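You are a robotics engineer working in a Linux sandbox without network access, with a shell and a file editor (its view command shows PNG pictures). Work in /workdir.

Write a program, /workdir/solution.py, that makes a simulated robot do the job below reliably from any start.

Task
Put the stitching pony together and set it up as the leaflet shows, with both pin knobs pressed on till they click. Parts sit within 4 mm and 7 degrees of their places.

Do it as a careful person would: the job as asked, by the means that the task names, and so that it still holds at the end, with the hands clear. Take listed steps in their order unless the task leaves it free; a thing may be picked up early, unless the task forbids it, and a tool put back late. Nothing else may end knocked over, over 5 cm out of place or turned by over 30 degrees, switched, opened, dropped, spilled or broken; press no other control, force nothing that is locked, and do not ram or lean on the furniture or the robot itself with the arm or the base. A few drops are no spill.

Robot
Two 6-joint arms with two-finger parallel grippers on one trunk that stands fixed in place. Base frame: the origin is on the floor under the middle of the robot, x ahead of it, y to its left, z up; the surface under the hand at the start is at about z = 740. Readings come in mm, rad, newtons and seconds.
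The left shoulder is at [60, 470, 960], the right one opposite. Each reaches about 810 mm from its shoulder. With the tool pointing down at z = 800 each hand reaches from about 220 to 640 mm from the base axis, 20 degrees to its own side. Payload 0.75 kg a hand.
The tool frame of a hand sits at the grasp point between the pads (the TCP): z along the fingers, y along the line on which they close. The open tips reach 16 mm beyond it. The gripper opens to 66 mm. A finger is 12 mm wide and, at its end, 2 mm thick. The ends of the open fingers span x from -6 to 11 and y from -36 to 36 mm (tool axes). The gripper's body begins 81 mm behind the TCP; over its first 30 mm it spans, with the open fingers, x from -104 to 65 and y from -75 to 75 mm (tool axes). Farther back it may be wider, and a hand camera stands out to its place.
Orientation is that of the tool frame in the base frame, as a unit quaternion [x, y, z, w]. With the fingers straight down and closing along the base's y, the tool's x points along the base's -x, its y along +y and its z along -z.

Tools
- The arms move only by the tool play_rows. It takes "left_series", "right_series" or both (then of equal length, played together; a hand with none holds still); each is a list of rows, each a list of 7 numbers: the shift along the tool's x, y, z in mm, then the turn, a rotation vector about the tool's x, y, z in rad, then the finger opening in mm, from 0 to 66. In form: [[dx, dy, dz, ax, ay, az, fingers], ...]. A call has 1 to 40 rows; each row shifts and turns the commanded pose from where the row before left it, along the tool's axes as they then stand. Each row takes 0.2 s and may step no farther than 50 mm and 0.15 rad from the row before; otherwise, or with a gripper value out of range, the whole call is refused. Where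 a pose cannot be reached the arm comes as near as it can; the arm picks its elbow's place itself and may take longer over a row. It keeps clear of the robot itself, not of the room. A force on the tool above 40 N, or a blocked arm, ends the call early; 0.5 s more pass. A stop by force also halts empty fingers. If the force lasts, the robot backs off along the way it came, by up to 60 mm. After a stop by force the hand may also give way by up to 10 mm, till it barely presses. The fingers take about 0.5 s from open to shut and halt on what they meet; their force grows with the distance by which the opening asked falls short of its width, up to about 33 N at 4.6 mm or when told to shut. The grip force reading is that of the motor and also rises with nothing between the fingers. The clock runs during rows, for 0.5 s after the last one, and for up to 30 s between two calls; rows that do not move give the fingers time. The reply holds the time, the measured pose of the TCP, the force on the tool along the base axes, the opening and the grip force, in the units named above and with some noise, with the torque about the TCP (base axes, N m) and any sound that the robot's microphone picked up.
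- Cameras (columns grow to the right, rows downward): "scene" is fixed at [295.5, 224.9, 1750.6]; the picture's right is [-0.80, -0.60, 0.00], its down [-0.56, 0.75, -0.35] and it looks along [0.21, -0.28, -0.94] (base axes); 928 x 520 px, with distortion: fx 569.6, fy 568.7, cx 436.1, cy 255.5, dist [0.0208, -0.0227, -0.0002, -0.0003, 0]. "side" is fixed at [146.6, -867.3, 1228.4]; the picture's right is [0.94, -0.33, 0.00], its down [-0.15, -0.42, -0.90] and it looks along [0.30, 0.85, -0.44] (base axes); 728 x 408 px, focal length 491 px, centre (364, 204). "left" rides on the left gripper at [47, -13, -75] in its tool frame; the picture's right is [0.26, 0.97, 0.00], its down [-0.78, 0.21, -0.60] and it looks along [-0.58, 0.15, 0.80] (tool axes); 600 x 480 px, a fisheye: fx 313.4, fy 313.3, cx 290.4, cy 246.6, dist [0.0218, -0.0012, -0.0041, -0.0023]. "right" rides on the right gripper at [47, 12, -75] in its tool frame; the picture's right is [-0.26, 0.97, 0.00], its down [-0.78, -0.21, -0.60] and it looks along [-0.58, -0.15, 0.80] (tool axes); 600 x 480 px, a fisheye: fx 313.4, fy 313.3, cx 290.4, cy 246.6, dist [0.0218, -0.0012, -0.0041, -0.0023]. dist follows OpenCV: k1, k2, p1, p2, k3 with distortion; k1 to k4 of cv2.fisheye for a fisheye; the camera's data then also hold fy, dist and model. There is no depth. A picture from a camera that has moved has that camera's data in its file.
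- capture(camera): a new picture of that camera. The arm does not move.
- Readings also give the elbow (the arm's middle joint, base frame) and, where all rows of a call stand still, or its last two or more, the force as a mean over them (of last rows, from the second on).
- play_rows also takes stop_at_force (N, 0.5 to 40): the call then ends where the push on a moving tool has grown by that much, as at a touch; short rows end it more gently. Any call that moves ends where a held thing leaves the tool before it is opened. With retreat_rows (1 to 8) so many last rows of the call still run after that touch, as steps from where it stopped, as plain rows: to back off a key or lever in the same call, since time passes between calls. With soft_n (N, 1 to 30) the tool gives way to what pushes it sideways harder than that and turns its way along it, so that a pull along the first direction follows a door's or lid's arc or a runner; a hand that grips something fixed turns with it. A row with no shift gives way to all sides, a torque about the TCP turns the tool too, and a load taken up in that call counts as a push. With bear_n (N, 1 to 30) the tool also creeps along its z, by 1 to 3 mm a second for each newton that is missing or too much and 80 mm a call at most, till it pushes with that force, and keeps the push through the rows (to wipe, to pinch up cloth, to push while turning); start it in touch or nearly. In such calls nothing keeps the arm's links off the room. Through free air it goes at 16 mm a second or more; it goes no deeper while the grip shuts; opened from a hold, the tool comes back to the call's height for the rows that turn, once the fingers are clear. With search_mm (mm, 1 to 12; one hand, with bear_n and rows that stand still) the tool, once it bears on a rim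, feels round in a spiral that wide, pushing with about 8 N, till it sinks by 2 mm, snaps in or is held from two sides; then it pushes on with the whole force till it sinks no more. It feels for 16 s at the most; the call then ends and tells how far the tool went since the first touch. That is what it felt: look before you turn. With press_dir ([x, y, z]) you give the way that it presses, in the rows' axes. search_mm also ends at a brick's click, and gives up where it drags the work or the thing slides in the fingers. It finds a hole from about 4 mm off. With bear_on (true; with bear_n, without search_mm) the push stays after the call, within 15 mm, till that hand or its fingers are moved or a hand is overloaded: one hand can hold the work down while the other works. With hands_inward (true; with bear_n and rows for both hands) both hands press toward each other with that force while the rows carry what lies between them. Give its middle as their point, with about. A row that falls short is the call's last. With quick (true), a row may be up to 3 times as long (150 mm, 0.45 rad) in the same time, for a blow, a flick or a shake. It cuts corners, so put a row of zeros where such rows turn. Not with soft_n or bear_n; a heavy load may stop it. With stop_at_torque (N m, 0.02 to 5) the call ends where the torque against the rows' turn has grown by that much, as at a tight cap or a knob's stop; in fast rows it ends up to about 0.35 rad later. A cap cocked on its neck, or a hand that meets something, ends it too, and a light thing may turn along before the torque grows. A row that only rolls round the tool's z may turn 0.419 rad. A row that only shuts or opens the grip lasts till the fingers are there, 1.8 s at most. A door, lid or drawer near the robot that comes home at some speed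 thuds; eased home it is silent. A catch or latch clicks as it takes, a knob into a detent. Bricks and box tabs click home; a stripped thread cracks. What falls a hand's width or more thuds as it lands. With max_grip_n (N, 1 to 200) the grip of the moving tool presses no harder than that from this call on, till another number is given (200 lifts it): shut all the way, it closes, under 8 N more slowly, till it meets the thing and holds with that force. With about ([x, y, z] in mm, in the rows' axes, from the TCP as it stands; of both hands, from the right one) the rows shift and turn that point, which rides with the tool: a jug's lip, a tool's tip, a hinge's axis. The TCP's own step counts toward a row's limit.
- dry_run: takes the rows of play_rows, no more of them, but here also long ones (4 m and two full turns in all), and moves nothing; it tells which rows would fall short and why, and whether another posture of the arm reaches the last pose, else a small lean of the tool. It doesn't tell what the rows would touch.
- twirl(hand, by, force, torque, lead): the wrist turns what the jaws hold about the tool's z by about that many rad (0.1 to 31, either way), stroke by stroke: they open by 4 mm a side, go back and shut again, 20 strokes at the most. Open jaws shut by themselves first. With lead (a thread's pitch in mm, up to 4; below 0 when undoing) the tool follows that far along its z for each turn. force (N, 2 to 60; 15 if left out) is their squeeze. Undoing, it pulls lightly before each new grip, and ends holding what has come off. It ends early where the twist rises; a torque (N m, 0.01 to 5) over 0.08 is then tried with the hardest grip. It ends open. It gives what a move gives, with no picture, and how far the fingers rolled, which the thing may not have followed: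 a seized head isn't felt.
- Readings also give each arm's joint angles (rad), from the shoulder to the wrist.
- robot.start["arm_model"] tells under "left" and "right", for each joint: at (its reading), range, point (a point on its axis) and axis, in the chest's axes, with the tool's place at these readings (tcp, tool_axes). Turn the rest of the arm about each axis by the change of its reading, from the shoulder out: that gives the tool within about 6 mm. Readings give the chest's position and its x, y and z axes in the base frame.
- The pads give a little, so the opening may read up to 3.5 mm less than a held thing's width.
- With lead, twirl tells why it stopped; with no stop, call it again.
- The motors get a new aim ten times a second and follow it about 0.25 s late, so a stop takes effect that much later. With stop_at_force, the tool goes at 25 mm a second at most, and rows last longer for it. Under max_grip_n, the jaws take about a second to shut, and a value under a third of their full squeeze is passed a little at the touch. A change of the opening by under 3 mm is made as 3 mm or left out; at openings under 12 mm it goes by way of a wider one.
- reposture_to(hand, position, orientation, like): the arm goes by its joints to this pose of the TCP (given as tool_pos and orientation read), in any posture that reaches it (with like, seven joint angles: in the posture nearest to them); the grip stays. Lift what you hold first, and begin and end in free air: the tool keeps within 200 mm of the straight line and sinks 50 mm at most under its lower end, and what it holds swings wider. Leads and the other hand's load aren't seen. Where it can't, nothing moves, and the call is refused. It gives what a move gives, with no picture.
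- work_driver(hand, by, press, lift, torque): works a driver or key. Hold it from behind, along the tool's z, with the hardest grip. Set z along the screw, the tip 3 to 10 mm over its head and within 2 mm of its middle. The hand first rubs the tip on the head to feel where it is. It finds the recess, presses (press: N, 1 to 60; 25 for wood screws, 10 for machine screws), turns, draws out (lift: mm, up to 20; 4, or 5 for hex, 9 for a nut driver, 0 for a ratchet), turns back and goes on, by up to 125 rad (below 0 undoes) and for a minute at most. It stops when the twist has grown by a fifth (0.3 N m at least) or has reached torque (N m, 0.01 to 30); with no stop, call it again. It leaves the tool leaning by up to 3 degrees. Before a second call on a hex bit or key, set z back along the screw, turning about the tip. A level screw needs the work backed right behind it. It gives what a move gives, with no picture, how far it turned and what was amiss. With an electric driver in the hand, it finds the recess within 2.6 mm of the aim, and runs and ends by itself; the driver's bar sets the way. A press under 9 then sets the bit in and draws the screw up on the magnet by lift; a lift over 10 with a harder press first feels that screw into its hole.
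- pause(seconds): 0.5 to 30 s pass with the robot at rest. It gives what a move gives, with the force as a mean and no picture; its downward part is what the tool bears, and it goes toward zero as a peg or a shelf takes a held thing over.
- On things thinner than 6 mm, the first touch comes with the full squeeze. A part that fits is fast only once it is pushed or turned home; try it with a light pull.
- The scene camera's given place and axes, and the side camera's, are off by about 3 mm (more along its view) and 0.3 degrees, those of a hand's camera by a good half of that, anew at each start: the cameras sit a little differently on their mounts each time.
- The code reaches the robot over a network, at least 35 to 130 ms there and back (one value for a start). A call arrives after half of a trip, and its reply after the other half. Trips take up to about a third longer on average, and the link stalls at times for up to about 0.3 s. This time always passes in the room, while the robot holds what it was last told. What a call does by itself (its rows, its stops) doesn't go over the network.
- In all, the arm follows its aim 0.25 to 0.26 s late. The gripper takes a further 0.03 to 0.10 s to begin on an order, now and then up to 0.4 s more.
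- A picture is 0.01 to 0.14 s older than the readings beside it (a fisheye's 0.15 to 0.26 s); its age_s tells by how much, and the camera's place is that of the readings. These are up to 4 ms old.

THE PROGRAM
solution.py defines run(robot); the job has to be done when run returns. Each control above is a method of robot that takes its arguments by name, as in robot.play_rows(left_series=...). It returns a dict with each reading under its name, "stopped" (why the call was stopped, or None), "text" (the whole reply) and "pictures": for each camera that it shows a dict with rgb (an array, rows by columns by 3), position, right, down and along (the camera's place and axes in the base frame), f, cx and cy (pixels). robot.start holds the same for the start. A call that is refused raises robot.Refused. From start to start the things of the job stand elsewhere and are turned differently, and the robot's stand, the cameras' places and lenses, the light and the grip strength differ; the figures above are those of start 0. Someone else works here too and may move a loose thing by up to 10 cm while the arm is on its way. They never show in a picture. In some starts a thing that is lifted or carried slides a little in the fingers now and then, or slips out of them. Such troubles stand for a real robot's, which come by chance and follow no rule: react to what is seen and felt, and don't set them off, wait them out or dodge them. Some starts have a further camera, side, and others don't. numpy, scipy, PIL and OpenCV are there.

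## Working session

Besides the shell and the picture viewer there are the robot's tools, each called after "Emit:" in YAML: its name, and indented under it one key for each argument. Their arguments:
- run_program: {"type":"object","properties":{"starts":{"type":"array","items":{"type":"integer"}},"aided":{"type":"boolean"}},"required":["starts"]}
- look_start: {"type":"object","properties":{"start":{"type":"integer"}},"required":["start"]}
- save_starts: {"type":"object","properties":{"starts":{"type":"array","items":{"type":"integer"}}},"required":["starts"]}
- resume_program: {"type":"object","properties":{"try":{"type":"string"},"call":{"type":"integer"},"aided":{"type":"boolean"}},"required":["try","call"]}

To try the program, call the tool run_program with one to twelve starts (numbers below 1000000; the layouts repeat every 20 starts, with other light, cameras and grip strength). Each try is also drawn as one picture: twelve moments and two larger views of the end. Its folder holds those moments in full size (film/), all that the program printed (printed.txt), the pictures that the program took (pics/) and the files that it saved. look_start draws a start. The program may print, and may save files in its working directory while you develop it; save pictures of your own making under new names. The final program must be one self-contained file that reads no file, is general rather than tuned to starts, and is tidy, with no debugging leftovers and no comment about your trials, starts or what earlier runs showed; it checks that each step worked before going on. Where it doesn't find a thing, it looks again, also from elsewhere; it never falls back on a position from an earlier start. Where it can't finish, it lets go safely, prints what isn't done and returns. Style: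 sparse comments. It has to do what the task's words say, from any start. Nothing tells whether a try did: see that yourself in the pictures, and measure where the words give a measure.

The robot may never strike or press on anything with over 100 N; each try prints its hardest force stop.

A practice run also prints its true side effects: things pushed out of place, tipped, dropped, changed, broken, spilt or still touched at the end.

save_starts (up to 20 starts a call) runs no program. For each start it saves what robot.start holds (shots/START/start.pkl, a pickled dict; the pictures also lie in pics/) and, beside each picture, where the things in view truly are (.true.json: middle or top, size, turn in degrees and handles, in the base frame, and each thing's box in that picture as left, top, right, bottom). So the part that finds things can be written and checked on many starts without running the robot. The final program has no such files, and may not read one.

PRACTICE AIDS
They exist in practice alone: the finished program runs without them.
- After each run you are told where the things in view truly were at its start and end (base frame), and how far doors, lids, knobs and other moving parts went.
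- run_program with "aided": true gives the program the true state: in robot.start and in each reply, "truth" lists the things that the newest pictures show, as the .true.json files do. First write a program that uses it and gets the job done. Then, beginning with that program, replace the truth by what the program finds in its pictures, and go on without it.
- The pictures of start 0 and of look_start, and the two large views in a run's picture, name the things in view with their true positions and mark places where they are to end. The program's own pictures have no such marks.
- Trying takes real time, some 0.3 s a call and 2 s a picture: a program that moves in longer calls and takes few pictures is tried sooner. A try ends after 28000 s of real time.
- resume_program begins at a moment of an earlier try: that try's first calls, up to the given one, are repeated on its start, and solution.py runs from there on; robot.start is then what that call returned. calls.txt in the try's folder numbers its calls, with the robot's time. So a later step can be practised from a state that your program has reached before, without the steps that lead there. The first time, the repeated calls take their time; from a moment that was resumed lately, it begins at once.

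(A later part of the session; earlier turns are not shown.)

```bash
cd /workdir; sed -n 520,885p runs/045_start111/log.txt | cut -c1-230
```

```text
422/140   draw -1.36
424/141     look right draw bar (True 1.41 0.96 180 0.40) [-0.2 -0.0 -0.1 -0.0 0.1 -0.0]
424/141   lifted 33.00 [0.1 -0.0 -0.8 -1.3 0.0 0.0]
424/141 == advance cpu 86.93 t 591.10
424/141   deliver draw bar seat [474.8 20.6 810.2] [0.0 0.0 1.0]
424/141   way right 1 24 2 1
425/141 travel right miss [-2.7 -2.5 -1.0 -6.7 0.9 5.0]
426/142     look right base (True 0.00 0.97 144 0.60) [0.0 0.0 0.0 0.0 -0.0 0.0]
426/142     look right draw bar (True 1.41 0.94 159 1.65) [-0.4 0.2 1.7 -0.1 1.1 -0.1]
426/142   way right 1 24 1 1
427/142 travel right miss [2.2 -0.4 -5.0 -8.7 -1.7 9.7]
428/143     look right base (True 0.00 0.96 136 0.38) [0.0 0.0 0.0 0.0 -0.0 -0.0]
428/143     look right draw bar (True 1.41 0.94 163 0.51) [0.1 0.0 0.0 -0.1 -0.2 -0.0]
428/143   way left 1 24 2 1
429/143 travel left miss [2.0 -7.5 16.0 2.9 -7.1 -1.7]
430/144     look left base (True 0.00 0.69 338 1.01) [0.0 0.0 -0.0 0.0 -0.0 -0.0]
430/144     look left draw bar (True 1.41 0.83 156 2.46) [0.6 0.0 0.2 0.8 -0.4 0.1]
431/145     look right base (True 0.00 0.94 140 0.35) [0.0 0.0 0.0 0.0 -0.0 -0.0]
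431/145     look right draw bar (True 1.40 0.94 171 1.10) [-0.2 0.0 0.0 -0.4 0.1 -0.1]
434/146     look left base (True 0.00 0.73 337 0.25) [-0.0 0.0 -0.0 0.0 -0.0 -0.0]
434/146     look left draw bar (True 1.41 0.83 158 2.08) [0.2 0.1 0.2 0.8 -0.2 0.1]
435/147     look right base (True 0.00 0.95 131 0.71) [0.0 -0.0 0.0 0.0 -0.0 0.0]
435/147     look right draw bar (True 1.40 0.94 172 1.45) [-0.2 -0.0 -0.3 -0.5 -0.0 -0.1]
435/147   doubt [0.3 0.2 0.5 0.3 0.5 0.2]
435/147   settle 0 [0.4 -4.1 -1.1] 0.43 [-6.3 -4.6 4.9 -9.3 -0.1 -1.2]
436/147   settle 1 [0.2 -1.2 -0.0] 0.19 [-2.4 -0.8 1.4 0.2 -0.0 -5.2]
437/147   feed 119.68 [0.2 -1.6 0.8] [-5.6 -3.0 1.9]
438/147   feed 116.68 [1.6 -0.6 0.6] [-4.2 -2.9 0.3]
439/147   feed 113.68 [1.5 -0.7 -0.1] [-4.8 -1.9 2.0]
440/147   feed 112.00 [2.0 -1.2 0.1] [-6.2 -2.6 1.5]
441/147   feed 110.33 [1.5 -2.1 0.3] [-0.6 -0.8 1.8]
442/147   feed 107.33 [1.9 -4.8 0.1] [-5.6 -5.9 3.1]
443/147     push 3 [1.8 -4.6 -0.1] [3.9 1.0 -3.1]
445/148     look left base (True 0.00 0.73 338 0.64) [-0.0 0.0 -0.0 -0.0 -0.0 -0.0]
445/148     look left draw bar (True 1.41 0.87 143 1.62) [0.0 0.0 0.3 0.6 0.1 0.1]
446/149     look right base (True 0.00 0.89 137 0.63) [0.0 -0.0 0.0 0.0 -0.0 0.0]
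446/149     look right draw bar (True 1.40 0.94 169 1.44) [-0.1 -0.0 -0.0 -0.6 0.1 -0.1]
446/149   gauge 111.87 1.63 0.79
451/150     look left base (True 0.00 0.57 339 0.32) [-0.0 0.0 -0.0 -0.0 -0.0 -0.0]
451/150     look left draw bar (False 0.24 0.13 168 1.57) [0.0 0.0 0.0 0.0 0.0 0.0]
452/151     look right base (True 0.00 0.89 176 0.97) [0.0 -0.0 0.0 -0.0 -0.0 0.0]
452/151     look right draw bar (False 0.24 0.17 163 0.59) [0.0 0.0 0.0 0.0 0.0 0.0]
452/151   SEATED draw bar False [111.9 1.4 0.7] [111.9 1.4 0.5 0.7 0.1 0.3]
452/151   way left 1 24 2 1
453/151 travel left miss [-7.9 0.6 -4.3 3.5 6.0 -3.6]
454/151   way right 1 24 1 1
455/151 travel right miss [0.5 -2.6 6.9 4.1 -8.2 -2.9]
456/152     look right base (True 0.00 0.92 243 0.23) [-0.0 0.0 0.0 -0.0 0.0 0.0]
456/152     look right draw bar (False 0.24 0.33 237 1.51) [0.0 0.0 0.0 0.0 0.0 0.0]
456/152   way right 1 24 2 1
457/152 travel right miss [-0.3 -0.9 0.3 -11.5 -7.5 7.5]
458/153     look right base (True 0.00 0.72 221 0.59) [0.0 -0.0 -0.0 0.0 0.0 0.0]
458/153     look right draw bar (False 0.24 0.10 171 1.18) [0.0 0.0 0.0 0.0 0.0 0.0]
458/153 == advance cpu 90.84 t 634.90
460/155   way right 1 24 1 1
461/155 travel right miss [-0.2 -0.1 -1.2 -11.4 -6.5 7.4]
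462/156     look right base (True 0.00 0.70 218 0.43) [-0.0 -0.0 -0.0 0.0 0.0 0.0]
462/156     look right draw bar (False 0.24 0.11 170 1.62) [0.0 0.0 0.0 0.0 0.0 0.0]
462/156   way right 1 24 2 1
463/156 travel right miss [-1.8 3.5 -8.5 -3.7 -9.3 -2.7]
464/157     look right base (True 0.00 0.76 206 1.74) [-0.0 0.0 0.0 0.0 0.0 0.0]
464/157     look right draw bar (False 0.24 0.09 229 0.87) [0.0 0.0 0.0 0.0 0.0 0.0]
464/157   way right 1 24 2 1
465/157 travel right miss [-0.1 -5.5 9.2 -6.2 -2.5 -1.3]
466/158     look right base (True 0.00 0.77 215 0.67) [0.0 -0.0 -0.0 0.0 0.0 0.0]
466/158     look right draw bar (False 0.24 0.11 165 1.38) [0.0 0.0 0.0 0.0 0.0 0.0]
466/158 MEND draw bar 111.87 1.44 0.75
466/158   way right 1 24 1 1
467/158 travel right miss [-0.1 -5.7 7.5 -5.3 -4.5 5.0]
468/158   SHOVE draw bar right 111.87 0.79
468/158   way right 1 24 1 1
469/158 travel right miss [-2.1 -0.2 -10.5 -7.7 3.9 13.4]
470/159     look right base (True 0.00 0.57 228 0.57) [0.0 -0.0 -0.0 -0.0 0.0 -0.0]
470/159     look right draw bar (False 0.24 0.29 28 1.79) [0.0 0.0 0.0 0.0 0.0 0.0]
470/159   settle 0 [2.6 -11.8 1.8] 0.28 [-24.7 -2.6 -5.4 -23.0 18.6 7.2]
471/159   settle 1 [1.3 0.5 1.6] 0.25 [0.2 0.4 -5.6 2.1 2.6 2.0]
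472/159   settle 2 [1.5 0.7 0.8] 0.33 [0.4 1.6 -4.0 5.1 -0.1 -0.9]
473/159   settle 3 [1.3 0.2 1.1] 0.42 [0.4 -2.6 -3.1 -1.9 -3.1 -0.1]
474/159   settle 4 [-1.4 -0.1 1.1] 0.44 [-0.0 -0.9 -0.2 -3.3 7.1 0.1]
475/159   settle 5 [-0.7 -0.6 -2.2] 0.39 [-0.2 2.3 -0.4 -6.0 -2.1 1.6]
476/159   settle 6 [-1.7 -0.2 -0.3] 0.51 [0.4 0.0 0.3 -5.8 4.1 5.5]
477/159   feed 113.95 [0.4 -1.1 2.1] [1.1 0.8 -2.6]
478/159   feed 110.95 [0.6 0.1 1.4] [-4.4 -0.9 3.0]
479/159   feed 107.95 [1.1 -0.2 0.7] [-1.7 -1.2 3.6]
480/159   feed 104.95 [0.5 -0.5 0.9] [-4.1 -0.7 2.7]
481/159   feed 101.95 [0.4 -0.4 0.8] [-1.9 -1.6 1.8]
482/159   feed 98.95 [-0.1 0.2 0.1] [-5.8 -2.1 2.7]
483/159   feed 95.95 [-0.1 -0.9 0.1] [-4.0 -1.0 2.6]
484/159   feed 92.95 [0.1 -0.1 0.4] [-3.8 -1.2 2.3]
485/159   feed 89.95 [-0.1 -0.7 0.2] [-4.9 -2.7 2.6]
486/159   feed 86.95 [0.6 -0.5 0.4] [-4.8 -1.8 3.1]
487/159   feed 83.95 [0.9 -0.4 0.6] [-4.8 -2.4 2.4]
488/159   feed 80.95 [1.2 -1.1 0.4] [-5.4 -1.0 2.1]
489/159   feed 77.95 [0.8 -0.4 0.3] [-5.3 -1.9 4.1]
490/159   feed 74.95 [0.7 -1.0 0.1] [-4.7 -2.5 2.4]
491/159   feed 71.95 [0.5 -0.8 -0.1] [-3.3 -1.7 3.0]
492/159   feed 68.95 [1.1 -1.0 -0.4] [-3.9 -1.7 2.5]
493/159   feed 65.95 [0.8 -0.5 -0.6] [-5.5 -2.8 2.9]
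494/159   feed 62.95 [0.2 -0.8 -1.0] [-4.0 -2.2 2.5]
495/159   feed 59.95 [-0.2 -0.2 -0.8] [-5.2 -2.6 3.2]
496/159   feed 56.95 [-0.1 -0.6 -0.5] [-2.6 -1.8 1.9]
497/159   feed 53.95 [0.3 -0.4 0.5] [-5.2 -2.6 3.2]
498/159   feed 50.95 [1.2 -0.7 0.9] [-6.2 -1.6 3.0]
499/159   feed 47.95 [0.8 -1.1 0.6] [-4.3 -1.9 2.2]
500/159   feed 44.95 [0.5 -0.8 0.3] [-4.7 -2.7 3.3]
501/159   feed 41.95 [0.6 -0.4 0.1] [-6.0 -1.7 3.5]
502/159   feed 38.95 [0.5 -0.7 0.0] [-5.9 -2.9 3.5]
503/159   feed 35.95 [0.8 -0.7 0.4] [-5.0 -2.5 2.6]
504/159   feed 32.95 [0.8 -0.3 0.5] [-6.0 -2.6 3.6]
505/159   feed 29.95 [0.2 0.0 0.3] [-4.2 -2.1 3.1]
506/159   feed 26.95 [-0.2 -0.3 -0.4] [-5.5 -2.3 3.1]
507/159   feed 23.95 [-0.2 -0.8 -0.1] [-4.3 -2.6 3.6]
508/159   feed 20.95 [0.1 -0.8 0.1] [-5.1 -3.3 4.5]
509/159   feed 17.95 [0.3 -0.8 0.5] [-5.4 -3.4 2.9]
510/159   feed 14.95 [0.2 -0.4 0.4] [-5.4 -3.0 3.3]
511/159   feed 11.95 [1.2 0.3 0.9] [-2.6 -1.7 1.7]
512/159   feed 8.95 [0.4 0.4 -0.2] [-4.3 -3.0 3.7]
513/159   feed 5.95 [0.3 -0.5 0.0] [-5.8 -3.7 2.7]
514/159   feed 2.95 [0.1 -0.5 -0.1] [-4.1 -2.0 3.1]
515/159   feed -0.05 [0.6 -0.3 0.8] [-4.2 -3.0 2.3]
516/159   feed -3.05 [0.9 -0.7 0.3] [-5.3 -2.1 2.9]
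517/159   feed -6.05 [-0.8 -0.5 0.4] [-5.0 -3.4 3.7]
518/159   feed -8.00 [0.3 -0.5 0.9] [-5.8 -2.8 2.5]
521/160     look right base (True 0.00 0.73 191 0.71) [0.0 -0.0 -0.0 -0.0 -0.0 0.0]
521/160     look right draw bar None [0.0 0.0 0.0 0.0 0.0 0.0]
521/160   SHOVED draw bar [0.0 1.4 0.7]
521/160 == advance cpu 94.21 t 707.80
523/162 PLAN washer (right left) 12.07 grasp [3.0 -0.0 6.6] [0.0 0.0 1.0] 39.60 0
523/162   way right 1 24 2 1
524/162 travel right miss [-0.2 -1.0 3.8 -0.9 -3.1 -2.8]
525/163     look right base None [0.0 0.0 0.0 0.0 0.0 0.0]
525/163     look right washer (True 0.00 0.85 100 1.01) [-0.5 0.3 -0.2 -0.0 -0.0 -0.2]
525/163   way right 1 24 1 1
526/163 travel right miss [-1.0 -0.4 2.4 -0.4 -0.5 4.0]
527/164     look right base None [0.0 0.0 0.0 0.0 0.0 0.0]
527/164     look right washer (True 0.00 0.88 104 1.00) [0.1 -0.2 -0.1 0.0 -0.0 0.1]
530/165     look right washer (True 0.00 0.87 114 0.51) [-0.0 0.0 -0.0 0.0 -0.0 0.0]
530/165   settle 0 [-1.5 -0.8 0.9] 0.18 [0.0 -4.6 4.8 0.3 2.6 1.4]
531/165   settle 1 [0.3 0.4 0.1] 0.23 [-0.4 -1.1 1.6 2.2 -4.2 -1.8]
532/165   settle 0 [1.4 0.9 0.8] 0.42 [-1.3 -1.4 -1.1 3.9 -4.3 -5.7]
533/165   settle 1 [0.8 0.5 -0.4] 0.26 [-1.1 1.5 -1.0 3.4 -3.9 -5.5]
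535/166     look right washer (True 0.00 0.80 123 0.57) [0.0 0.0 0.0 -0.0 -0.0 0.0]
536/166   gripped 38.80 39.60
537/167     look right washer (True 0.67 0.81 82 1.57) [0.9 0.3 0.9 0.2 -0.6 -0.1]
538/167   draw -0.39
539/167   draw 0.65
541/168     look right washer (True 0.66 0.85 91 0.82) [0.3 0.1 0.5 0.1 -0.2 -0.0]
541/168   lifted 38.80 [0.9 0.4 -0.8 0.3 -0.9 0.1]
541/168 == advance cpu 98.32 t 735.00
541/168   deliver washer relay [318.3 -140.4 740.0] [0.0 0.0 1.0]
541/168   way right 1 24 1 1
542/168 travel right miss [0.4 -2.3 0.0 -4.4 -3.1 -3.4]
543/169     look right base (True 0.00 0.95 64 0.83) [0.0 0.0 0.0 -0.0 -0.0 0.0]
543/169     look right washer (True 0.70 0.85 93 0.49) [0.1 0.0 0.1 0.1 -0.5 -0.0]
543/169   way right 1 24 1 1
544/169 travel right miss [1.7 1.3 5.3 -5.4 -4.6 1.9]
545/170     look right base None [0.0 0.0 0.0 0.0 0.0 0.0]
545/170     look right washer (True 0.70 0.86 92 0.57) [-0.0 -0.0 0.2 0.1 -0.4 0.0]
547/170   feed 1.00 [-1.0 -0.2 0.2] [-3.1 -3.2 2.1]
548/170   feed -2.00 [-0.0 0.6 1.3] [-3.4 -3.8 5.7]
549/170   feed -5.00 [1.3 2.0 4.1] [-4.2 -3.8 10.7]
549/170   down [-1.4 2.0 -0.9 0.5 0.1 0.3]
554/171     look right washer (True 0.00 0.90 106 0.62) [-0.7 0.7 0.1 0.0 0.0 -0.2]
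554/171 == advance cpu 98.77 t 748.90
556/173 PLAN washer (left) 6.70 grasp [-3.8 0.0 29.0] [0.4 -0.0 -0.9] 39.60 0
556/173   way right 1 24 1 1
557/173 travel right miss [12.4 -2.3 2.9 -1.2 3.2 17.3]
558/173   way left 1 24 2 1
559/173 travel left miss [2.8 -0.4 6.0 -5.3 -5.7 5.7]
560/174     look left base None [0.0 0.0 0.0 0.0 0.0 0.0]
560/174     look left washer (True 0.00 0.69 97 1.45) [0.4 0.1 -0.0 0.1 0.0 -0.0]
560/174   way left 1 24 2 1
561/174 travel left miss [2.2 1.3 -0.2 2.4 2.0 1.3]
562/175     look left base (True 0.00 0.58 76 0.84) [-0.0 0.0 0.0 -0.0 0.0 -0.0]
562/175     look left washer (True 0.00 0.83 150 0.95) [0.0 0.1 0.1 0.0 -0.0 0.0]
565/176     look left washer (True 0.00 0.83 158 0.63) [0.0 -0.0 -0.0 0.0 0.0 -0.0]
565/176   settle 0 [1.1 0.1 1.9] 0.14 [1.9 -3.4 1.0 -0.9 -0.0 2.7]
566/176   settle 1 [1.3 0.1 0.3] 0.09 [2.1 0.4 -1.3 -0.8 -0.5 2.7]
567/176   settle 0 [-0.1 1.3 -1.3] 0.11 [1.0 -3.2 10.5 -1.6 -5.5 2.0]
568/176   settle 1 [-0.1 1.1 -1.3] 0.10 [0.9 -2.4 9.1 -1.6 -5.1 2.0]
569/176   settle 2 [0.3 0.2 0.1] 0.10 [0.8 1.2 -3.2 -1.0 3.7 1.0]
571/177     look left washer (True 0.00 0.78 169 0.68) [0.0 -0.0 -0.0 -0.0 0.0 0.0]
572/177   gripped 38.80 39.60
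573/178     look left washer (True 0.71 0.68 119 0.94) [0.6 -0.0 -0.4 0.1 0.2 0.1]
574/178   draw 6.13
575/178   draw 3.43
577/179     look left washer (True 0.72 0.91 119 0.39) [0.2 0.0 -0.1 0.1 -0.0 0.1]
577/179   lifted 38.80 [0.5 0.1 -0.6 0.3 0.0 0.1]
577/179 == advance cpu 100.70 t 780.80
577/179   deliver washer seat [473.2 59.6 800.9] [-0.0 0.0 1.0]
577/179   way left 1 24 3 1
578/179 travel left miss [2.9 6.7 -10.7 -4.7 8.2 1.9]
579/180     look left base (True 0.00 0.75 240 0.44) [-0.0 0.0 -0.0 -0.0 0.0 -0.0]
579/180     look left washer (True 0.72 0.92 119 0.42) [0.1 0.0 -0.1 -0.1 0.2 -0.1]
579/180   way left 1 24 1 1
580/180 travel left miss [-1.6 2.1 -6.7 5.4 7.1 -6.3]
581/181     look left base (True 0.00 0.90 169 0.38) [0.0 0.0 -0.0 0.0 -0.0 -0.0]
581/181     look left washer (True 0.72 0.87 119 0.36) [-0.0 -0.0 -0.1 -0.0 0.3 -0.0]
581/181   way right 1 24 2 1
582/181 travel right miss [-2.2 -3.0 2.6 -3.7 -5.5 -4.6]
583/182     look right base (True 0.00 0.76 283 0.58) [0.0 0.0 -0.0 0.0 -0.0 -0.0]
583/182     look right draw bar (False 0.24 0.14 82 2.31) [0.0 0.0 0.0 0.0 0.0 0.0]
583/182     look right washer (True 0.72 0.81 47 1.66) [-0.4 -0.0 0.8 0.0 -0.5 -0.0]
584/183     look left base (True 0.00 0.89 168 0.36) [-0.0 -0.0 0.0 0.0 -0.0 -0.0]
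584/183     look left draw bar (False 0.24 0.36 21 0.98) [0.0 0.0 0.0 0.0 0.0 0.0]
584/183     look left washer (True 0.71 0.85 119 0.58) [-0.0 -0.0 -0.2 -0.1 0.3 -0.1]
584/183   SHOVE draw bar right 0.00 0.11
584/183   way right 1 24 3 1
585/183 travel right miss [-6.2 0.1 -2.8 1.6 -1.0 -5.4]
586/184     look right base (True 0.00 0.69 175 0.76) [0.0 -0.0 -0.0 -0.0 0.0 0.0]
586/184     look right draw bar (True 0.24 0.73 22 1.57) [-33.8 -0.1 0.3 -0.4 -1.5 -0.8]
586/184   settle 0 [8.4 -47.0 -1.7] 1.88 [-99.4 -5.7 51.6 -42.4 94.3 -64.2]
587/184   settle 1 [5.5 -6.5 -1.5] 0.55 [-15.4 3.4 -2.7 -5.9 3.1 1.6]
588/184   settle 2 [7.3 -6.2 -1.4] 1.20 [-14.8 2.5 -1.1 3.0 -3.9 3.7]
589/184   settle 3 [7.1 -6.2 -1.2] 1.13 [-14.8 2.2 -1.0 2.4 -2.9 3.2]
590/184   settle 4 [5.3 -6.3 -1.8] 1.14 [-13.7 0.6 5.2 3.1 -1.7 3.1]
591/184   settle 5 [6.5 -6.4 -0.2] 1.03 [-14.8 -0.2 1.7 2.6 -0.9 1.8]
592/184   settle 6 [6.6 -6.4 0.2] 1.00 [-15.0 -0.7 1.4 2.5 -0.7 0.2]
593/184   feed 8.84 [2.1 -3.0 0.3] [6.9 0.1 -7.0]
594/184   feed 5.84 [3.5 -5.7 0.0] [-4.9 -6.9 3.1]
595/184     push 3 [2.7 -6.0 0.5] [5.6 0.6 -4.0]
598/185     look left base (False 0.00 0.36 237 0.68) [0.0 0.0 0.0 0.0 0.0 0.0]
598/185     look left draw bar (False 0.24 0.31 28 1.37) [0.0 0.0 0.0 0.0 0.0 0.0]
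598/185     look left washer (True 0.72 0.87 119 0.54) [0.2 -0.0 -0.2 -0.1 0.2 -0.0]
598/185   doubt [4.1 4.6 4.2 1.8 1.8 2.1]
598/185   settle 0 [0.2 4.2 0.6] 0.20 [7.6 -5.3 6.5 1.3 4.5 5.3]
599/185   settle 1 [0.9 -1.6 1.5] 0.68 [-3.2 -1.3 -3.2 3.5 -3.3 3.4]
600/185   settle 2 [0.0 0.5 0.4] 0.47 [1.8 -0.3 -0.5 -1.7 3.0 10.5]
601/185   feed 54.98 [0.6 1.1 -0.1] [-6.9 4.6 0.9]
602/185   feed 51.98 [1.3 -0.8 -0.9] [-0.9 1.2 1.3]
603/185   feed 48.00 [-0.2 1.6 -1.2] [-5.1 3.5 -0.2]
604/185   feed 46.62 [-0.8 2.2 -1.3] [-5.3 3.0 0.5]
605/185   feed 43.62 [-0.9 0.5 -1.0] [-6.2 4.6 0.4]
606/185   feed 40.62 [-0.2 1.2 -0.0] [-5.1 3.0 0.7]
607/185   feed 37.62 [-0.2 1.1 -0.2] [-6.9 4.0 0.5]
608/185   feed 34.62 [0.0 1.5 -0.3] [-7.0 3.7 1.0]
609/185   feed 31.62 [-0.2 1.8 -1.1] [-6.6 4.0 0.9]
610/185   feed 28.62 [-0.2 1.8 -0.4] [-6.2 3.3 1.4]
611/185   feed 25.62 [-0.1 1.9 -0.6] [-7.0 4.8 -0.2]
612/185   feed 22.62 [-0.4 1.5 -1.0] [-7.0 5.3 0.4]
613/185   feed 19.62 [0.0 1.3 -0.6] [-6.5 4.5 0.4]
614/185   feed 16.62 [-0.4 1.0 -0.3] [-6.4 3.3 -0.2]
615/185   feed 13.62 [0.4 1.2 -0.5] [-6.5 4.8 0.9]
616/185   feed 10.62 [-0.7 0.8 -0.8] [-7.3 5.3 0.4]
617/185   feed 7.62 [-0.3 1.2 -0.5] [-6.6 4.4 0.6]
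618/185   feed 4.62 [-0.9 1.7 -1.0] [-7.0 4.0 1.7]
619/185   feed 1.62 [1.0 3.7 -1.9] [-8.6 5.5 0.7]
620/185     push 3 [1.5 3.3 -0.2] [2.3 -0.7 -3.9]
621/185     push 6 [5.1 3.5 1.6] [5.4 -0.7 -3.3]
622/185   feed -1.38 [3.8 6.2 -0.7] [-6.6 6.6 0.6]
623/185     push 6 [4.7 6.5 2.8] [8.3 -2.8 -4.0]
625/186     look left base (True 0.00 0.80 124 0.99) [0.0 0.0 -0.0 0.0 -0.0 -0.0]
625/186     look left draw bar (False 0.24 0.08 125 0.97) [0.0 0.0 0.0 0.0 0.0 0.0]
625/186     look left washer (True 0.72 0.55 82 1.16) [0.1 0.0 0.2 -0.1 -1.2 0.0]
625/186   gauge 5.12 5.88 1.91
626/186   draw 1.99
627/186   draw 0.08
631/188     look left base (False 0.00 0.36 241 0.68) [0.0 0.0 0.0 0.0 0.0 0.0]
631/188     look left draw bar (False 0.24 0.30 46 1.59) [0.0 0.0 0.0 0.0 0.0 0.0]
631/188     look left washer (True 0.72 0.85 119 0.92) [-0.1 -0.0 -0.2 -0.1 1.0 -0.1]
631/188   doubt [4.8 4.7 4.3 1.9 1.9 2.2]
631/188   settle 0 [-0.9 4.4 -1.3] 1.21 [0.9 -1.4 0.2 27.0 10.8 -19.6]
632/188   settle 1 [-1.2 1.3 -1.0] 0.48 [1.1 1.1 0.2 3.6 7.0 -1.8]
633/188   settle 2 [-0.1 -0.7 0.2] 0.38 [0.9 0.6 0.1 -8.4 0.2 10.6]
634/188   feed 53.80 [0.9 0.6 0.1] [-5.6 3.7 1.3]
635/188   feed 50.80 [-1.2 1.3 -0.1] [-4.6 3.0 1.2]
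636/188   feed 48.00 [-0.7 1.0 -0.4] [-6.7 4.0 0.9]
637/188   feed 46.06 [-0.7 1.0 -0.6] [-5.7 3.4 1.4]
638/188   feed 43.06 [-0.5 1.1 -0.9] [-6.3 3.1 1.3]
639/188   feed 40.06 [0.0 1.0 -0.8] [-5.4 3.1 0.8]
640/188   feed 37.06 [0.5 1.4 -0.9] [-5.5 4.1 0.1]
641/188   feed 34.06 [0.1 0.5 -1.0] [-6.7 4.8 0.5]
642/188   feed 31.06 [-0.6 0.8 -1.1] [-5.9 4.0 1.0]
643/188   feed 28.06 [0.2 1.8 -0.9] [-6.1 4.4 0.1]
644/188   feed 25.06 [0.0 0.5 -0.4] [-5.5 3.0 1.6]
645/188   feed 22.06 [1.4 1.0 -0.3] [-6.4 4.0 1.4]
646/188   feed 19.06 [2.2 0.7 0.3] [-6.4 4.6 0.4]
647/188   feed 16.06 [1.8 0.5 -0.4] [-5.6 4.0 0.8]
648/188   feed 13.06 [-0.1 1.4 -0.7] [-7.3 4.3 0.4]
649/188   feed 10.06 [0.2 1.1 0.4] [-6.7 4.8 1.0]
650/188   feed 7.06 [0.4 1.4 -1.1] [-7.3 5.1 -0.8]
651/188   feed 4.06 [0.7 1.6 -1.2] [-7.4 5.9 -0.1]
652/188   feed 1.06 [1.9 4.1 -1.6] [-7.1 5.4 0.7]
653/188     push 3 [3.1 4.1 -0.8] [6.3 -2.3 -3.6]
654/188     push 6 [4.4 4.0 2.7] [4.9 -1.2 -5.3]
656/189     look left base (True 0.00 0.80 123 0.99) [-0.0 0.0 0.0 0.0 -0.0 -0.0]
656/189     look left draw bar (False 0.24 0.08 120 0.93) [0.0 0.0 0.0 0.0 0.0 0.0]
656/189     look left washer (True 0.72 0.57 81 0.93) [0.1 0.0 0.2 -0.1 -1.0 0.0]
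656/189   gauge 4.96 5.40 1.45
657/189   draw 0.78
658/189   draw 0.78
662/191     look left base (False 0.00 0.33 245 0.72) [0.0 0.0 0.0 0.0 0.0 0.0]
662/191     look left draw bar (False 0.24 0.22 40 1.59) [0.0 0.0 0.0 0.0 0.0 0.0]
662/191     look left washer (True 0.72 0.87 119 0.84) [-0.1 -0.0 -0.2 -0.0 1.0 -0.1]
662/191   doubt [5.3 4.9 4.5 2.0 2.0 2.3]
662/191   settle 0 [-2.1 5.8 -2.0] 1.59 [0.8 -2.4 2.6 33.3 14.2 -22.6]
663/191   settle 1 [-0.1 1.3 -0.2] 0.30 [0.9 -1.1 1.1 5.5 1.8 -6.0]
664/191   feed 55.81 [1.4 1.4 -0.0] [-4.7 3.3 0.7]
665/191   feed 52.81 [1.1 1.4 -0.3] [-4.8 3.2 1.0]
666/191   feed 49.81 [-0.7 0.8 0.1] [-5.5 3.2 1.8]
667/191   feed 48.00 [-0.3 1.0 -0.5] [-7.5 4.0 0.6]
668/191   feed 46.03 [-0.0 1.5 -0.6] [-6.9 2.9 0.5]
669/191   feed 43.03 [-0.6 1.2 -1.1] [-6.3 3.8 0.8]
670/191   feed 40.03 [-0.2 1.0 -0.9] [-6.3 3.1 0.7]
671/191   feed 37.03 [0.2 1.4 -1.1] [-5.8 3.7 0.8]
672/191   feed 34.03 [0.5 0.9 -1.1] [-6.7 4.1 1.1]
673/191   feed 31.03 [-0.3 1.0 -0.2] [-5.9 3.9 0.5]
674/191   feed 28.03 [-0.8 0.6 -0.9] [-6.0 3.5 1.3]
675/191   feed 25.03 [-1.0 1.4 -0.3] [-6.8 3.7 0.6]
676/191   feed 22.03 [-0.3 1.0 -0.0] [-6.6 3.7 1.1]
677/191   feed 19.03 [-0.5 1.6 -0.7] [-6.4 3.8 0.5]
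678/191   feed 16.03 [-0.0 1.8 -0.9] [-6.8 4.6 1.2]
679/191   feed 13.03 [-0.2 1.8 -0.2] [-6.3 4.8 0.4]
680/191   feed 10.03 [-0.8 0.5 -0.2] [-7.1 3.1 1.2]
681/191   feed 7.03 [-0.8 1.2 -0.6] [-6.3 3.8 0.1]
682/191   feed 4.03 [-0.1 1.7 -0.5] [-6.8 5.1 0.3]
683/191   feed 1.03 [0.8 4.2 -1.2] [-7.4 6.0 0.4]
684/191     push 3 [2.7 4.0 -0.3] [7.4 -3.6 -3.2]
685/191     push 6 [3.2 4.2 0.6] [0.6 1.9 -6.0]
687/192     look left base (True 0.00 0.79 125 1.11) [-0.0 0.0 -0.0 0.0 -0.0 -0.0]
687/192     look left draw bar (False 0.24 0.05 123 1.11) [0.0 0.0 0.0 0.0 0.0 0.0]
687/192     look left washer (True 0.72 0.61 70 1.01) [0.1 0.0 0.2 -0.1 -1.1 0.0]
687/192   gauge 5.12 2.89 1.62
693/193     look right base (False 0.00 0.37 163 1.64) [0.0 0.0 0.0 0.0 0.0 0.0]
693/193     look right draw bar (False 0.24 0.44 14 1.66) [0.0 0.0 0.0 0.0 0.0 0.0]
693/193   SHOVED draw bar [-33.9 1.4 1.6]
694/194     look left base (True 0.00 0.63 169 0.48) [-0.0 -0.0 0.0 -0.0 0.0 0.0]
694/194     look left draw bar (False 0.24 0.01 107 0.26) [0.0 0.0 0.0 0.0 0.0 0.0]
694/194     look left washer (False 0.24 0.20 112 1.80) [0.0 0.0 0.0 0.0 0.0 0.0]
694/194   SEATED washer False [5.2 4.7 1.7] [-38.2 6.1 1.5 0.6 -3.1 -0.0]
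694/194   way right 1 24 2 1
695/194 travel right miss [-7.7 1.8 8.7 -1.5 -0.1 -9.4]
696/194   way left 1 24 1 1
697/194 travel left miss [-0.1 -2.5 -3.7 7.8 -1.4 -6.7]
698/195     look left base (True 0.00 0.59 171 0.57) [-0.0 -0.0 0.0 0.0 0.0 0.0]
698/195     look left washer (False 0.24 0.21 94 0.96) [0.0 0.0 0.0 0.0 0.0 0.0]
698/195   way left 1 24 2 1
699/195 travel left miss [0.1 -0.8 0.7 -2.8 -5.2 4.9]
700/196     look left base (True 0.00 0.57 234 1.15) [0.0 0.0 -0.0 -0.0 0.0 -0.0]
700/196     look left washer (False 0.24 0.08 82 0.68) [0.0 0.0 0.0 0.0 0.0 0.0]
700/196 == advance cpu 109.92 t 930.10
702/198 MISSING cover (0.07 nan)
702/198   way left 1 24 2 1
703/198 travel left miss [0.5 -2.1 5.7 -2.5 -6.3 1.2]
704/199     look left base (False 0.00 0.36 263 0.78) [0.0 0.0 0.0 0.0 0.0 0.0]
704/199     look left cover (False 0.24 0.00 70 0.01) [0.0 0.0 0.0 0.0 0.0 0.0]
704/199   way left 1 24 2 1
705/199 travel left miss [2.1 -2.3 4.1 -2.5 1.3 2.1]
706/200     look left base (False 0.00 0.34 168 0.71) [0.0 0.0 0.0 0.0 0.0 0.0]
706/200     look left cover (False 0.24 0.20 74 0.94) [0.0 0.0 0.0 0.0 0.0 0.0]
706/200 MISSING cover (0.00 nan)
706/200   way left 1 24 2 1
707/200 travel left miss [-0.9 -2.9 1.8 1.3 3.6 4.0]
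708/201     look left base (True 0.00 0.56 213 0.65) [0.0 -0.0 -0.0 -0.0 0.0 0.0]
708/201     look left cover (False 0.24 0.04 77 1.35) [0.0 0.0 0.0 0.0 0.0 0.0]
708/201   way left 1 24 1 1
709/201 travel left miss [1.3 -1.8 5.7 -1.2 1.2 3.1]
710/202     look left base (False 0.00 0.10 17 0.14) [0.0 0.0 0.0 0.0 0.0 0.0]
710/202     look left cover (False 0.24 0.06 68 1.05) [0.0 0.0 0.0 0.0 0.0 0.0]
710/202 MISSING washer (0.16 0.24)
710/202   way left 1 24 2 1
711/202 travel left miss [0.8 -0.6 4.4 -6.1 1.1 -1.6]
712/203     look left base (True 0.00 0.59 210 1.01) [-0.0 -0.0 0.0 -0.0 0.0 0.0]
712/203     look left washer (False 0.24 0.21 63 1.52) [0.0 0.0 0.0 0.0 0.0 0.0]
712/203   way left 1 24 1 1
713/203 travel left miss [2.9 -0.9 3.4 -6.4 -3.0 2.2]
```

```bash
cd /workdir; cat src/c_robot.py; cat src/h_arm.py; sed -n 436,452p runs/045_start111/calls.txt | cut -c1-300; grep -n -i heard runs/045_start111/*.txt | cut -c1-250 | head -20
```

```text
# ---------------------------------------------------------------- the robot's build

UPPER_ARM = np.array([59.55, 0, 300])
FOREARM, HAND_LENGTH = 300., 199.7
JOINT_LOW = np.array([-2.6, -1.7, .42, -2.95, .22, -2.95])
JOINT_HIGH = np.array([2.6, 1.225, 2.9, 2.95, 2.05, 2.95])
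OPEN = 66.
TIP, PAD = np.array([3.8, 0, 16.1]), np.array([3., 0, 9])
HAND_BALLS = np.array([(0, 0, -48, 76), (-4, 0, -104, 88), (-100, 0, -113, 37)], float)
COMPLIANCE = np.array([2.9, 2.9, 2.4, 9, 9, 9]) * 1e-6


def spin(axis, a):
    R = np.zeros(np.shape(a) + (3, 3))
    i, j = (axis + 1) % 3, (axis + 2) % 3
    R[..., axis, axis], R[..., i, i], R[..., j, j] = 1, np.cos(a), np.cos(a)
    R[..., j, i], R[..., i, j] = np.sin(a), -np.sin(a)
    return R


def poses(p, R):
    T = np.zeros(np.shape(R)[:-2] + (4, 4))
    T[..., :3, :3], T[..., :3, 3], T[..., 3, 3] = R, p, 1
    return T


def links(q):
    """Poses of upper arm, forearm and tool as seen from the shoulder, for any number of postures."""
    a = np.moveaxis(np.asarray(q, float), -1, 0)
    upper = spin(2, a[0]) @ spin(1, a[1])
    fore = upper @ spin(1, a[2])
    tool = fore @ spin(2, a[3]) @ spin(1, a[4]) @ spin(2, a[5])
    elbow = upper @ UPPER_ARM
    return poses(0, upper), poses(elbow, fore), poses(elbow + fore[..., 2] * FOREARM + tool[..., 2] * HAND_LENGTH, tool)


def posture(T):
    """Joint angles for tool poses seen from the shoulder; out of reach, the elbow comes out straight."""
    x, y, z = np.moveaxis(T[..., :3, 3] - T[..., :3, 2] * HAND_LENGTH, -1, 0)
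    upper, lean, r = norm(UPPER_ARM), np.arctan2(UPPER_ARM[0], UPPER_ARM[2]), np.hypot(x, y)
    bend = np.arccos(np.clip((r * r + z * z - upper ** 2 - FOREARM ** 2) / (2 * upper * FOREARM), -1, 1))
    yaw = np.arctan2(y, x)
    lift = np.arctan2(r, z) - np.arctan2(FOREARM * np.sin(bend), upper + FOREARM * np.cos(bend)) - lean
    M = spin(1, -(lift + bend + lean)) @ spin(2, -yaw) @ T[..., :3, :3]
    return np.stack([yaw, lift, bend + lean, np.arctan2(M[..., 1, 2], M[..., 0, 2]),
                     np.arccos(np.clip(M[..., 2, 2], -1, 1)), np.arctan2(M[..., 2, 1], -M[..., 2, 0])], -1)


def slack(q):
    return np.minimum(q - JOINT_LOW, JOINT_HIGH - q).min(-1)


def overreach(origin, T):
    """How far the wrist would have to go beyond its reach for the tool to stand at T."""
    wrist = T[..., :3, 3] - T[..., :3, 2] * HAND_LENGTH - origin
    elbow = spin(1, JOINT_HIGH[1]) @ UPPER_ARM
    return np.hypot(np.maximum(norm(wrist[..., :2]) - elbow[0], 0), wrist[..., 2] - elbow[2]) - FOREARM


def tool_jacobian(q):
    """Small motion of the tool, in its own axes, for each joint."""
    upper, fore, tool = links(q)
    wrist = apply(tool, -EZ * HAND_LENGTH)
    axes = np.array([EZ, upper[:3, 1], upper[:3, 1], fore[:3, 2], fore[:3, :3] @ rz(q[3])[:, 1], tool[:3, 2]])
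    arms = tool[:3, 3] - np.array([np.zeros(3), np.zeros(3), fore[:3, 3], wrist, wrist, wrist])
    return np.hstack([np.cross(axes, arms) @ tool[:3, :3], axes @ tool[:3, :3]]).T


def trunk_gap(origin, q):
    """How far the hand is from where the robot holds it off its own trunk."""
    tool = links(q)[2]
    P = HAND_BALLS[:, :3] @ tool[..., :3, :3].swapaxes(-1, -2) + tool[..., None, :3, 3] + origin
    ledge = norm(np.maximum(P[..., ::2] - (159, 824), 0)) - HAND_BALLS[:, 3]
    post = np.hypot(norm(P[..., 1, :2] - origin[:2]), np.maximum(P[..., 1, 2] - 834, 0)) - 194
    return np.minimum(ledge.min(-1), post)


def camera_mount(hand):
    side = 1 if hand == 'left' else -1
    along = unit([-.577, side * .1527, .8024])
    down = unit(np.cross(along, [side * .256, .9667, 0]))
    return pose((47.15, -side * 12.45, -75.4), np.c_[np.cross(down, along), down, along])


def finger(side, extra=0.):
    """One finger, grown by extra, with its pad's plane at y = 0."""
    def across(a, b):
        return side * (a - extra), side * (b + extra)
    blade = stack([(16.1 + extra, (-1.3 - extra, 9 + extra), across(.05, .55)),
                   (-46, (-23 - extra, 20.9 + extra), across(5.9, 29.6))], BLACK)
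    return Shape(blade, box((-24 - extra, 27.7 + extra), across(6, 27), (-83, -44 + extra), BLACK))


FINGERS = {side: finger(side) for side in (1, -1)}
FINGER_SHADOWS = {side: finger(side, 2.) for side in (1, -1)}
PALM = Shape(box((-32, 22), 150, (-106, -81), BLACK), box((-36, 32), 76, (-225, -106), BLACK),
             box((-110, -32), 48, (-146, -98), BLACK), box((22, 65), 50, (-106, -76), BLACK), step=3)
UPPER_LINK = Shape(box((-38, 38), 80, (-60, 330), BLACK), box((0, 100), 90, (255, 340), BLACK), step=6)
FORE_LINK = Shape(box(70, 84, (-40, 325), BLACK), step=6)
PLATFORM = Shape(box((-100, 182), 1320, (740, 800), BLACK),
                 *[box(about(60, w), about(y, w), (790, top), BLACK)
                   for y in (-470, 470) for w, top in ((170, 885), (100, 1000))], step=12)
PARK = {'left': np.array([.3, -.6, 1.9, 0, 1.5, 0]), 'right': np.array([-.3, -.6, 1.9, 0, 1.5, 0])}
# ---------------------------------------------------------------- moving the arms

class Trouble(Exception):
    """A step did not go as planned."""


def softness(q):
    """How far gravity draws each joint from its aim, and how far friction lets it trail."""
    _, fore, tool = links(q)
    outward = np.stack([np.cos(q[..., 0]), np.sin(q[..., 0]), 0 * q[..., 0]], -1)
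    elbow, arm, hand = ((v * outward).sum(-1) for v in (fore[..., :3, 3], fore[..., :3, 2], tool[..., :3, 2]))
    shoulder_load, elbow_load = .0012 * elbow + .195 * arm + .035 * hand, .195 * arm + .035 * hand
    roll_load = .2 * np.cross(tool[..., :3, 2], fore[..., :3, 2])[..., 2]
    pitch_load = .2 * (fore[..., :3, :3] @ spin(2, q[..., 3]) @ spin(1, q[..., 4]))[..., 2, 0] * -1
    none = 0 * elbow
    sag = np.stack([none, 48 * shoulder_load, 40 * elbow_load, 50 * roll_load, 27 * pitch_load + 1.5, none], -1)
    drag = np.abs(np.stack([none, 25 * shoulder_load, 20 * elbow_load, none, none, none], -1)) + [2.2, 4, 4, 3, 3.3, 2.8]
    return sag / 1000, drag / 1000


class Arm:
    def __init__(self, rig, hand):
        self.rig, self.hand, self.limb = rig, hand, rig.scene.limbs[hand]
        self.sign = np.array([-1, 1, 1, -1, 1, -1]) if hand == 'left' else np.ones(6)
        self.opening, self.told, self.aim, self.held, self.hold, self.goal = OPEN, OPEN, None, None, 0., None
        self.pushing, self.way, self.learnt = None, np.zeros(6), np.zeros((2, 6))

    @property
    def q(self):
        return self.limb.joints.q

    @property
    def tool(self):
        return self.limb.tool.pose

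    def read(self, reply):
        """The angle readings are coarse; the tool's position reading sharpens them."""
        q = np.delete(reply[self.hand + '_joint angles'], 2) * self.sign
        T = pose(reply[self.hand + '_tool_pos'] - self.limb.origin,
                 Rotation.from_quat(reply[self.hand + '_orientation']).as_matrix())
        weight = np.repeat([1 / .05, 1 / .0008], 3)
        A = tool_jacobian(q) * weight[:, None]
        q = q + np.linalg.solve(A.T @ A + np.eye(6) / .0006 ** 2, A.T @ (between(links(q)[2], T) * weight))
        self.limb.read(q, reply[self.hand + '_gripper_width'])
        self.force = np.array(reply[self.hand + '_contact_force'])

    def holds(self):
        return self.held and self.limb.width > self.hold * .6 - 1

    def lag(self, q, way):
        sag, drag = softness(q)
        return sag - way * drag + (1 - way) / 2 * self.learnt[0] + (1 + way) / 2 * self.learnt[1]

    def learn(self, moved, rate):
        miss = self.q - self.aim - self.lag(self.q, self.way)
        for row, side in zip(self.learnt, (self.way < -.9, self.way > .9)):
            row[:] = np.clip(row + rate * miss * (moved & side), -.01, .01)

    def synchronise(self):
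        """Makes the commanded pose a known one again."""
        self.aim, self.way = self.q - self.lag(self.q, 0.), np.zeros(6)
        T = links(self.aim)[2]
        try:
            self.rig.take(self.rig.robot.reposture_to(
                hand=self.hand, position=(T[:3, 3] + self.limb.origin).tolist(),
                orientation=Rotation.from_matrix(T[:3, :3]).as_quat().tolist(),
                like=np.insert(self.aim * self.sign, 2, 0).tolist()))
        except self.rig.robot.Refused:
            pass

    def play(self, aims, still=0):
        """One row for each of the aims, or more where they lie far apart."""
        fine = [self.aim] * (1 + (self.opening != self.told))
        self.told = self.opening
        for aim in aims:
            d = between(*links([fine[-1], aim])[2])
            fine += list(np.linspace(fine[-1], aim, int(max(norm(d[:3]) / 46, norm(d[3:]) / .14)) + 2)[1:])
        fine += fine[-1:] * still
        for first in range(0, len(fine) - 1, 40):
            Ts = links(fine[first:first + 41])[2]
            rows = [[*between(A, B).tolist(), float(self.opening)] for A, B in zip(Ts, Ts[1:])]
            reply = self.rig.take(self.rig.robot.play_rows(**{self.hand + '_series': rows}))
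            self.aim, self.rig.stirred = fine[first:first + 41][-1], still < 2
            if reply['stopped'] or 'out of reach' in reply['text']:
                self.rig.synchronise()
                raise Trouble(reply['stopped'] or 'the %s arm was held back' % self.hand)

    def grip(self, opening):
        self.opening = opening
        self.play([], 1)
        self.rig.stirred = False

    def follow(self, postures, still=0):
        """Passes through the postures, aiming beyond each by what gravity and friction will take."""
        ways = []
        for step in np.diff([self.q, *postures], axis=0):
            self.way = np.clip(self.way + step / .002, -1, 1)
            ways.append(self.way)
        self.play(postures - self.lag(np.array(postures), np.array(ways)), still)

    def travel(self, corners, pace=1., still=2):
        """Along straight lines in joint space, easing in and out."""
        corners = np.array([self.q, *corners])
        fine = np.vstack([np.linspace(a, b, 30, endpoint=False) for a, b in zip(corners, corners[1:])] + [corners[-1]])
        Ts = links(fine)[2]
        turn = np.arccos(np.clip(((Ts[1:, :3, :3] * Ts[:-1, :3, :3]).sum((1, 2)) - 1) / 2, -1, 1))
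        effort = np.max([norm(np.diff(Ts[:, :3, 3], axis=0)) / 42, turn / .13, np.abs(np.diff(fine, axis=0)).max(1) / .2], 0)
        way = np.r_[0, np.cumsum(effort + 1e-9)] / pace
        count = int(np.ceil(way[-1] + 1.6))
        speed = np.minimum(np.minimum(np.arange(1, count + 1), np.arange(count, 0, -1) - .4) / 1.8, 1)
        marks = np.cumsum(speed) / speed.sum() * way[-1]
        self.follow(np.array([np.interp(marks, way, column) for column in fine.T]).T, still)
        self.learn(np.abs(corners[-1] - corners[-2]) > .03, .3)
        note('travel', self.hand, 'miss', (self.q - corners[-1]) * 1000)

    def posture(self, T):
        """The joints for a tool pose, by way of what the pictures have told about the arm as it stands."""
        return self.limb.posture(T @ inv(self.limb.tool.T))

    def glide(self, T, stride=8., still=0):
        """Moves the tool along a straight line."""
        d = between(self.tool, T)
        count = int(max(norm(d[:3]), 150 * norm(d[3:])) / stride) + 1
        postures = np.array([self.posture(blend(self.tool, T, (k + 1) / count)) for k in range(count)])
        if slack(postures).min() < -.06 or np.abs(np.diff([self.q, *postures], axis=0)).max() > .5:
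            raise Trouble('the %s arm does not reach' % self.hand)
        self.follow(postures, still)

    def press(self, T, point, force):
        """Leans with a force on what a point of the tool touches when the tool is at T."""
        q, f = self.posture(T), T[:3, :3].T @ force
        torque = tool_jacobian(q).T @ np.r_[f, np.cross(point, f)]
        self.way = np.clip(torque / 500, -1, 1)
        self.play(np.linspace(self.aim, q - self.lag(q, self.way) + COMPLIANCE * torque, 4)[1:], 1)

    def feel(self, way):
        """Feels round for the hole on whose rim the held part bears."""
        ahead = between(*links([self.q, self.posture(shifted(self.tool, 5 * way))])[2])[:3]
        self.rig.take(self.rig.robot.play_rows(**{self.hand + '_series': [[0.] * 6 + [float(self.opening)]] * 4},
                                               bear_n=2, search_mm=4, press_dir=unit(ahead).tolist()))
        self.rig.synchronise()
        if not self.holds():
            raise Trouble('the part has slipped out')

    def miss(self, T, point):
        """How far a point of the tool is from where it would be at T."""
        return apply(self.tool, point) - apply(T, point)

    def settle(self, T, point=TIP, within=.6, axis=None, tries=6):
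        """Edges the tool to T until a point of it is there; along the axis, less care is needed."""
        for k in range(tries + 1):
            miss = self.miss(T, point)
            if axis is not None:
                miss = miss - .6 * axis * (axis @ miss)
            note('  settle', k, self.miss(T, point), angle(inv(T) @ self.tool) / DEG, (self.q - self.posture(T)) * 1000)
            if k == tries or norm(miss) < within + .06 * k and angle(inv(T) @ self.tool) < 1.2 * DEG:
                return norm(miss)
            q = self.posture(T)
            gap = q - self.q
            move = np.abs(gap) > np.where(gap * self.way > 0, .0005, [.0008, .0008, .001, .004, .002, .008])
            self.way = np.where(move, np.sign(gap), self.way)
            self.play([np.where(move, q - self.lag(q, self.way), self.aim)])
            self.learn(move, .6)


class Rig:
    """The robot, with the estimate of the scene that its readings and pictures feed."""

    def __init__(self, robot):
        self.robot, start = robot, robot.start
        chest = np.round(start['chest position'])
        self.scene = Scene({hand: chest + start['arm_model'][hand]['point'][1] for hand in HANDS})
        self.arms = {hand: Arm(self, hand) for hand in HANDS}
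        self.fixed_cameras = [name for name in start['pictures'] if name not in HANDS]
        self.clicked, self.stirred = False, False
        self.take(start)

    def take(self, reply):
        for arm in self.arms.values():
            arm.read(reply)
        return self.listen(reply)

    def synchronise(self):
        """A stop changes the commanded poses of both arms."""
        for arm in self.arms.values():
            arm.synchronise()

    def listen(self, reply):
        self.clicked |= bool(re.search('heard:.*(snap|click)', reply.get('text') or ''))
        return reply

    def shoot(self, name):
        if self.stirred:
            self.stirred = False
            self.take(self.robot.pause(seconds=.5))
        return Shot(self.scene, name, self.listen(self.robot.capture(camera=name))['pictures'][name])

    def other(self, arm):
        return self.arms[HANDS[arm.hand == HANDS[0]]]
436 606.3 s play_rows
437 607.3 s play_rows
438 608.3 s play_rows
439 609.2 s play_rows
440 610.0 s play_rows
441 611.2 s play_rows
442 612.1 s play_rows
443 613.5 s play_rows
444 614.5 s pause
445 614.6 s capture
446 614.9 s capture
447 615.8 s play_rows
448 616.9 s play_rows
449 618.9 s play_rows
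450 619.9 s pause
451 620.0 s capture
452 620.4 s capture
```

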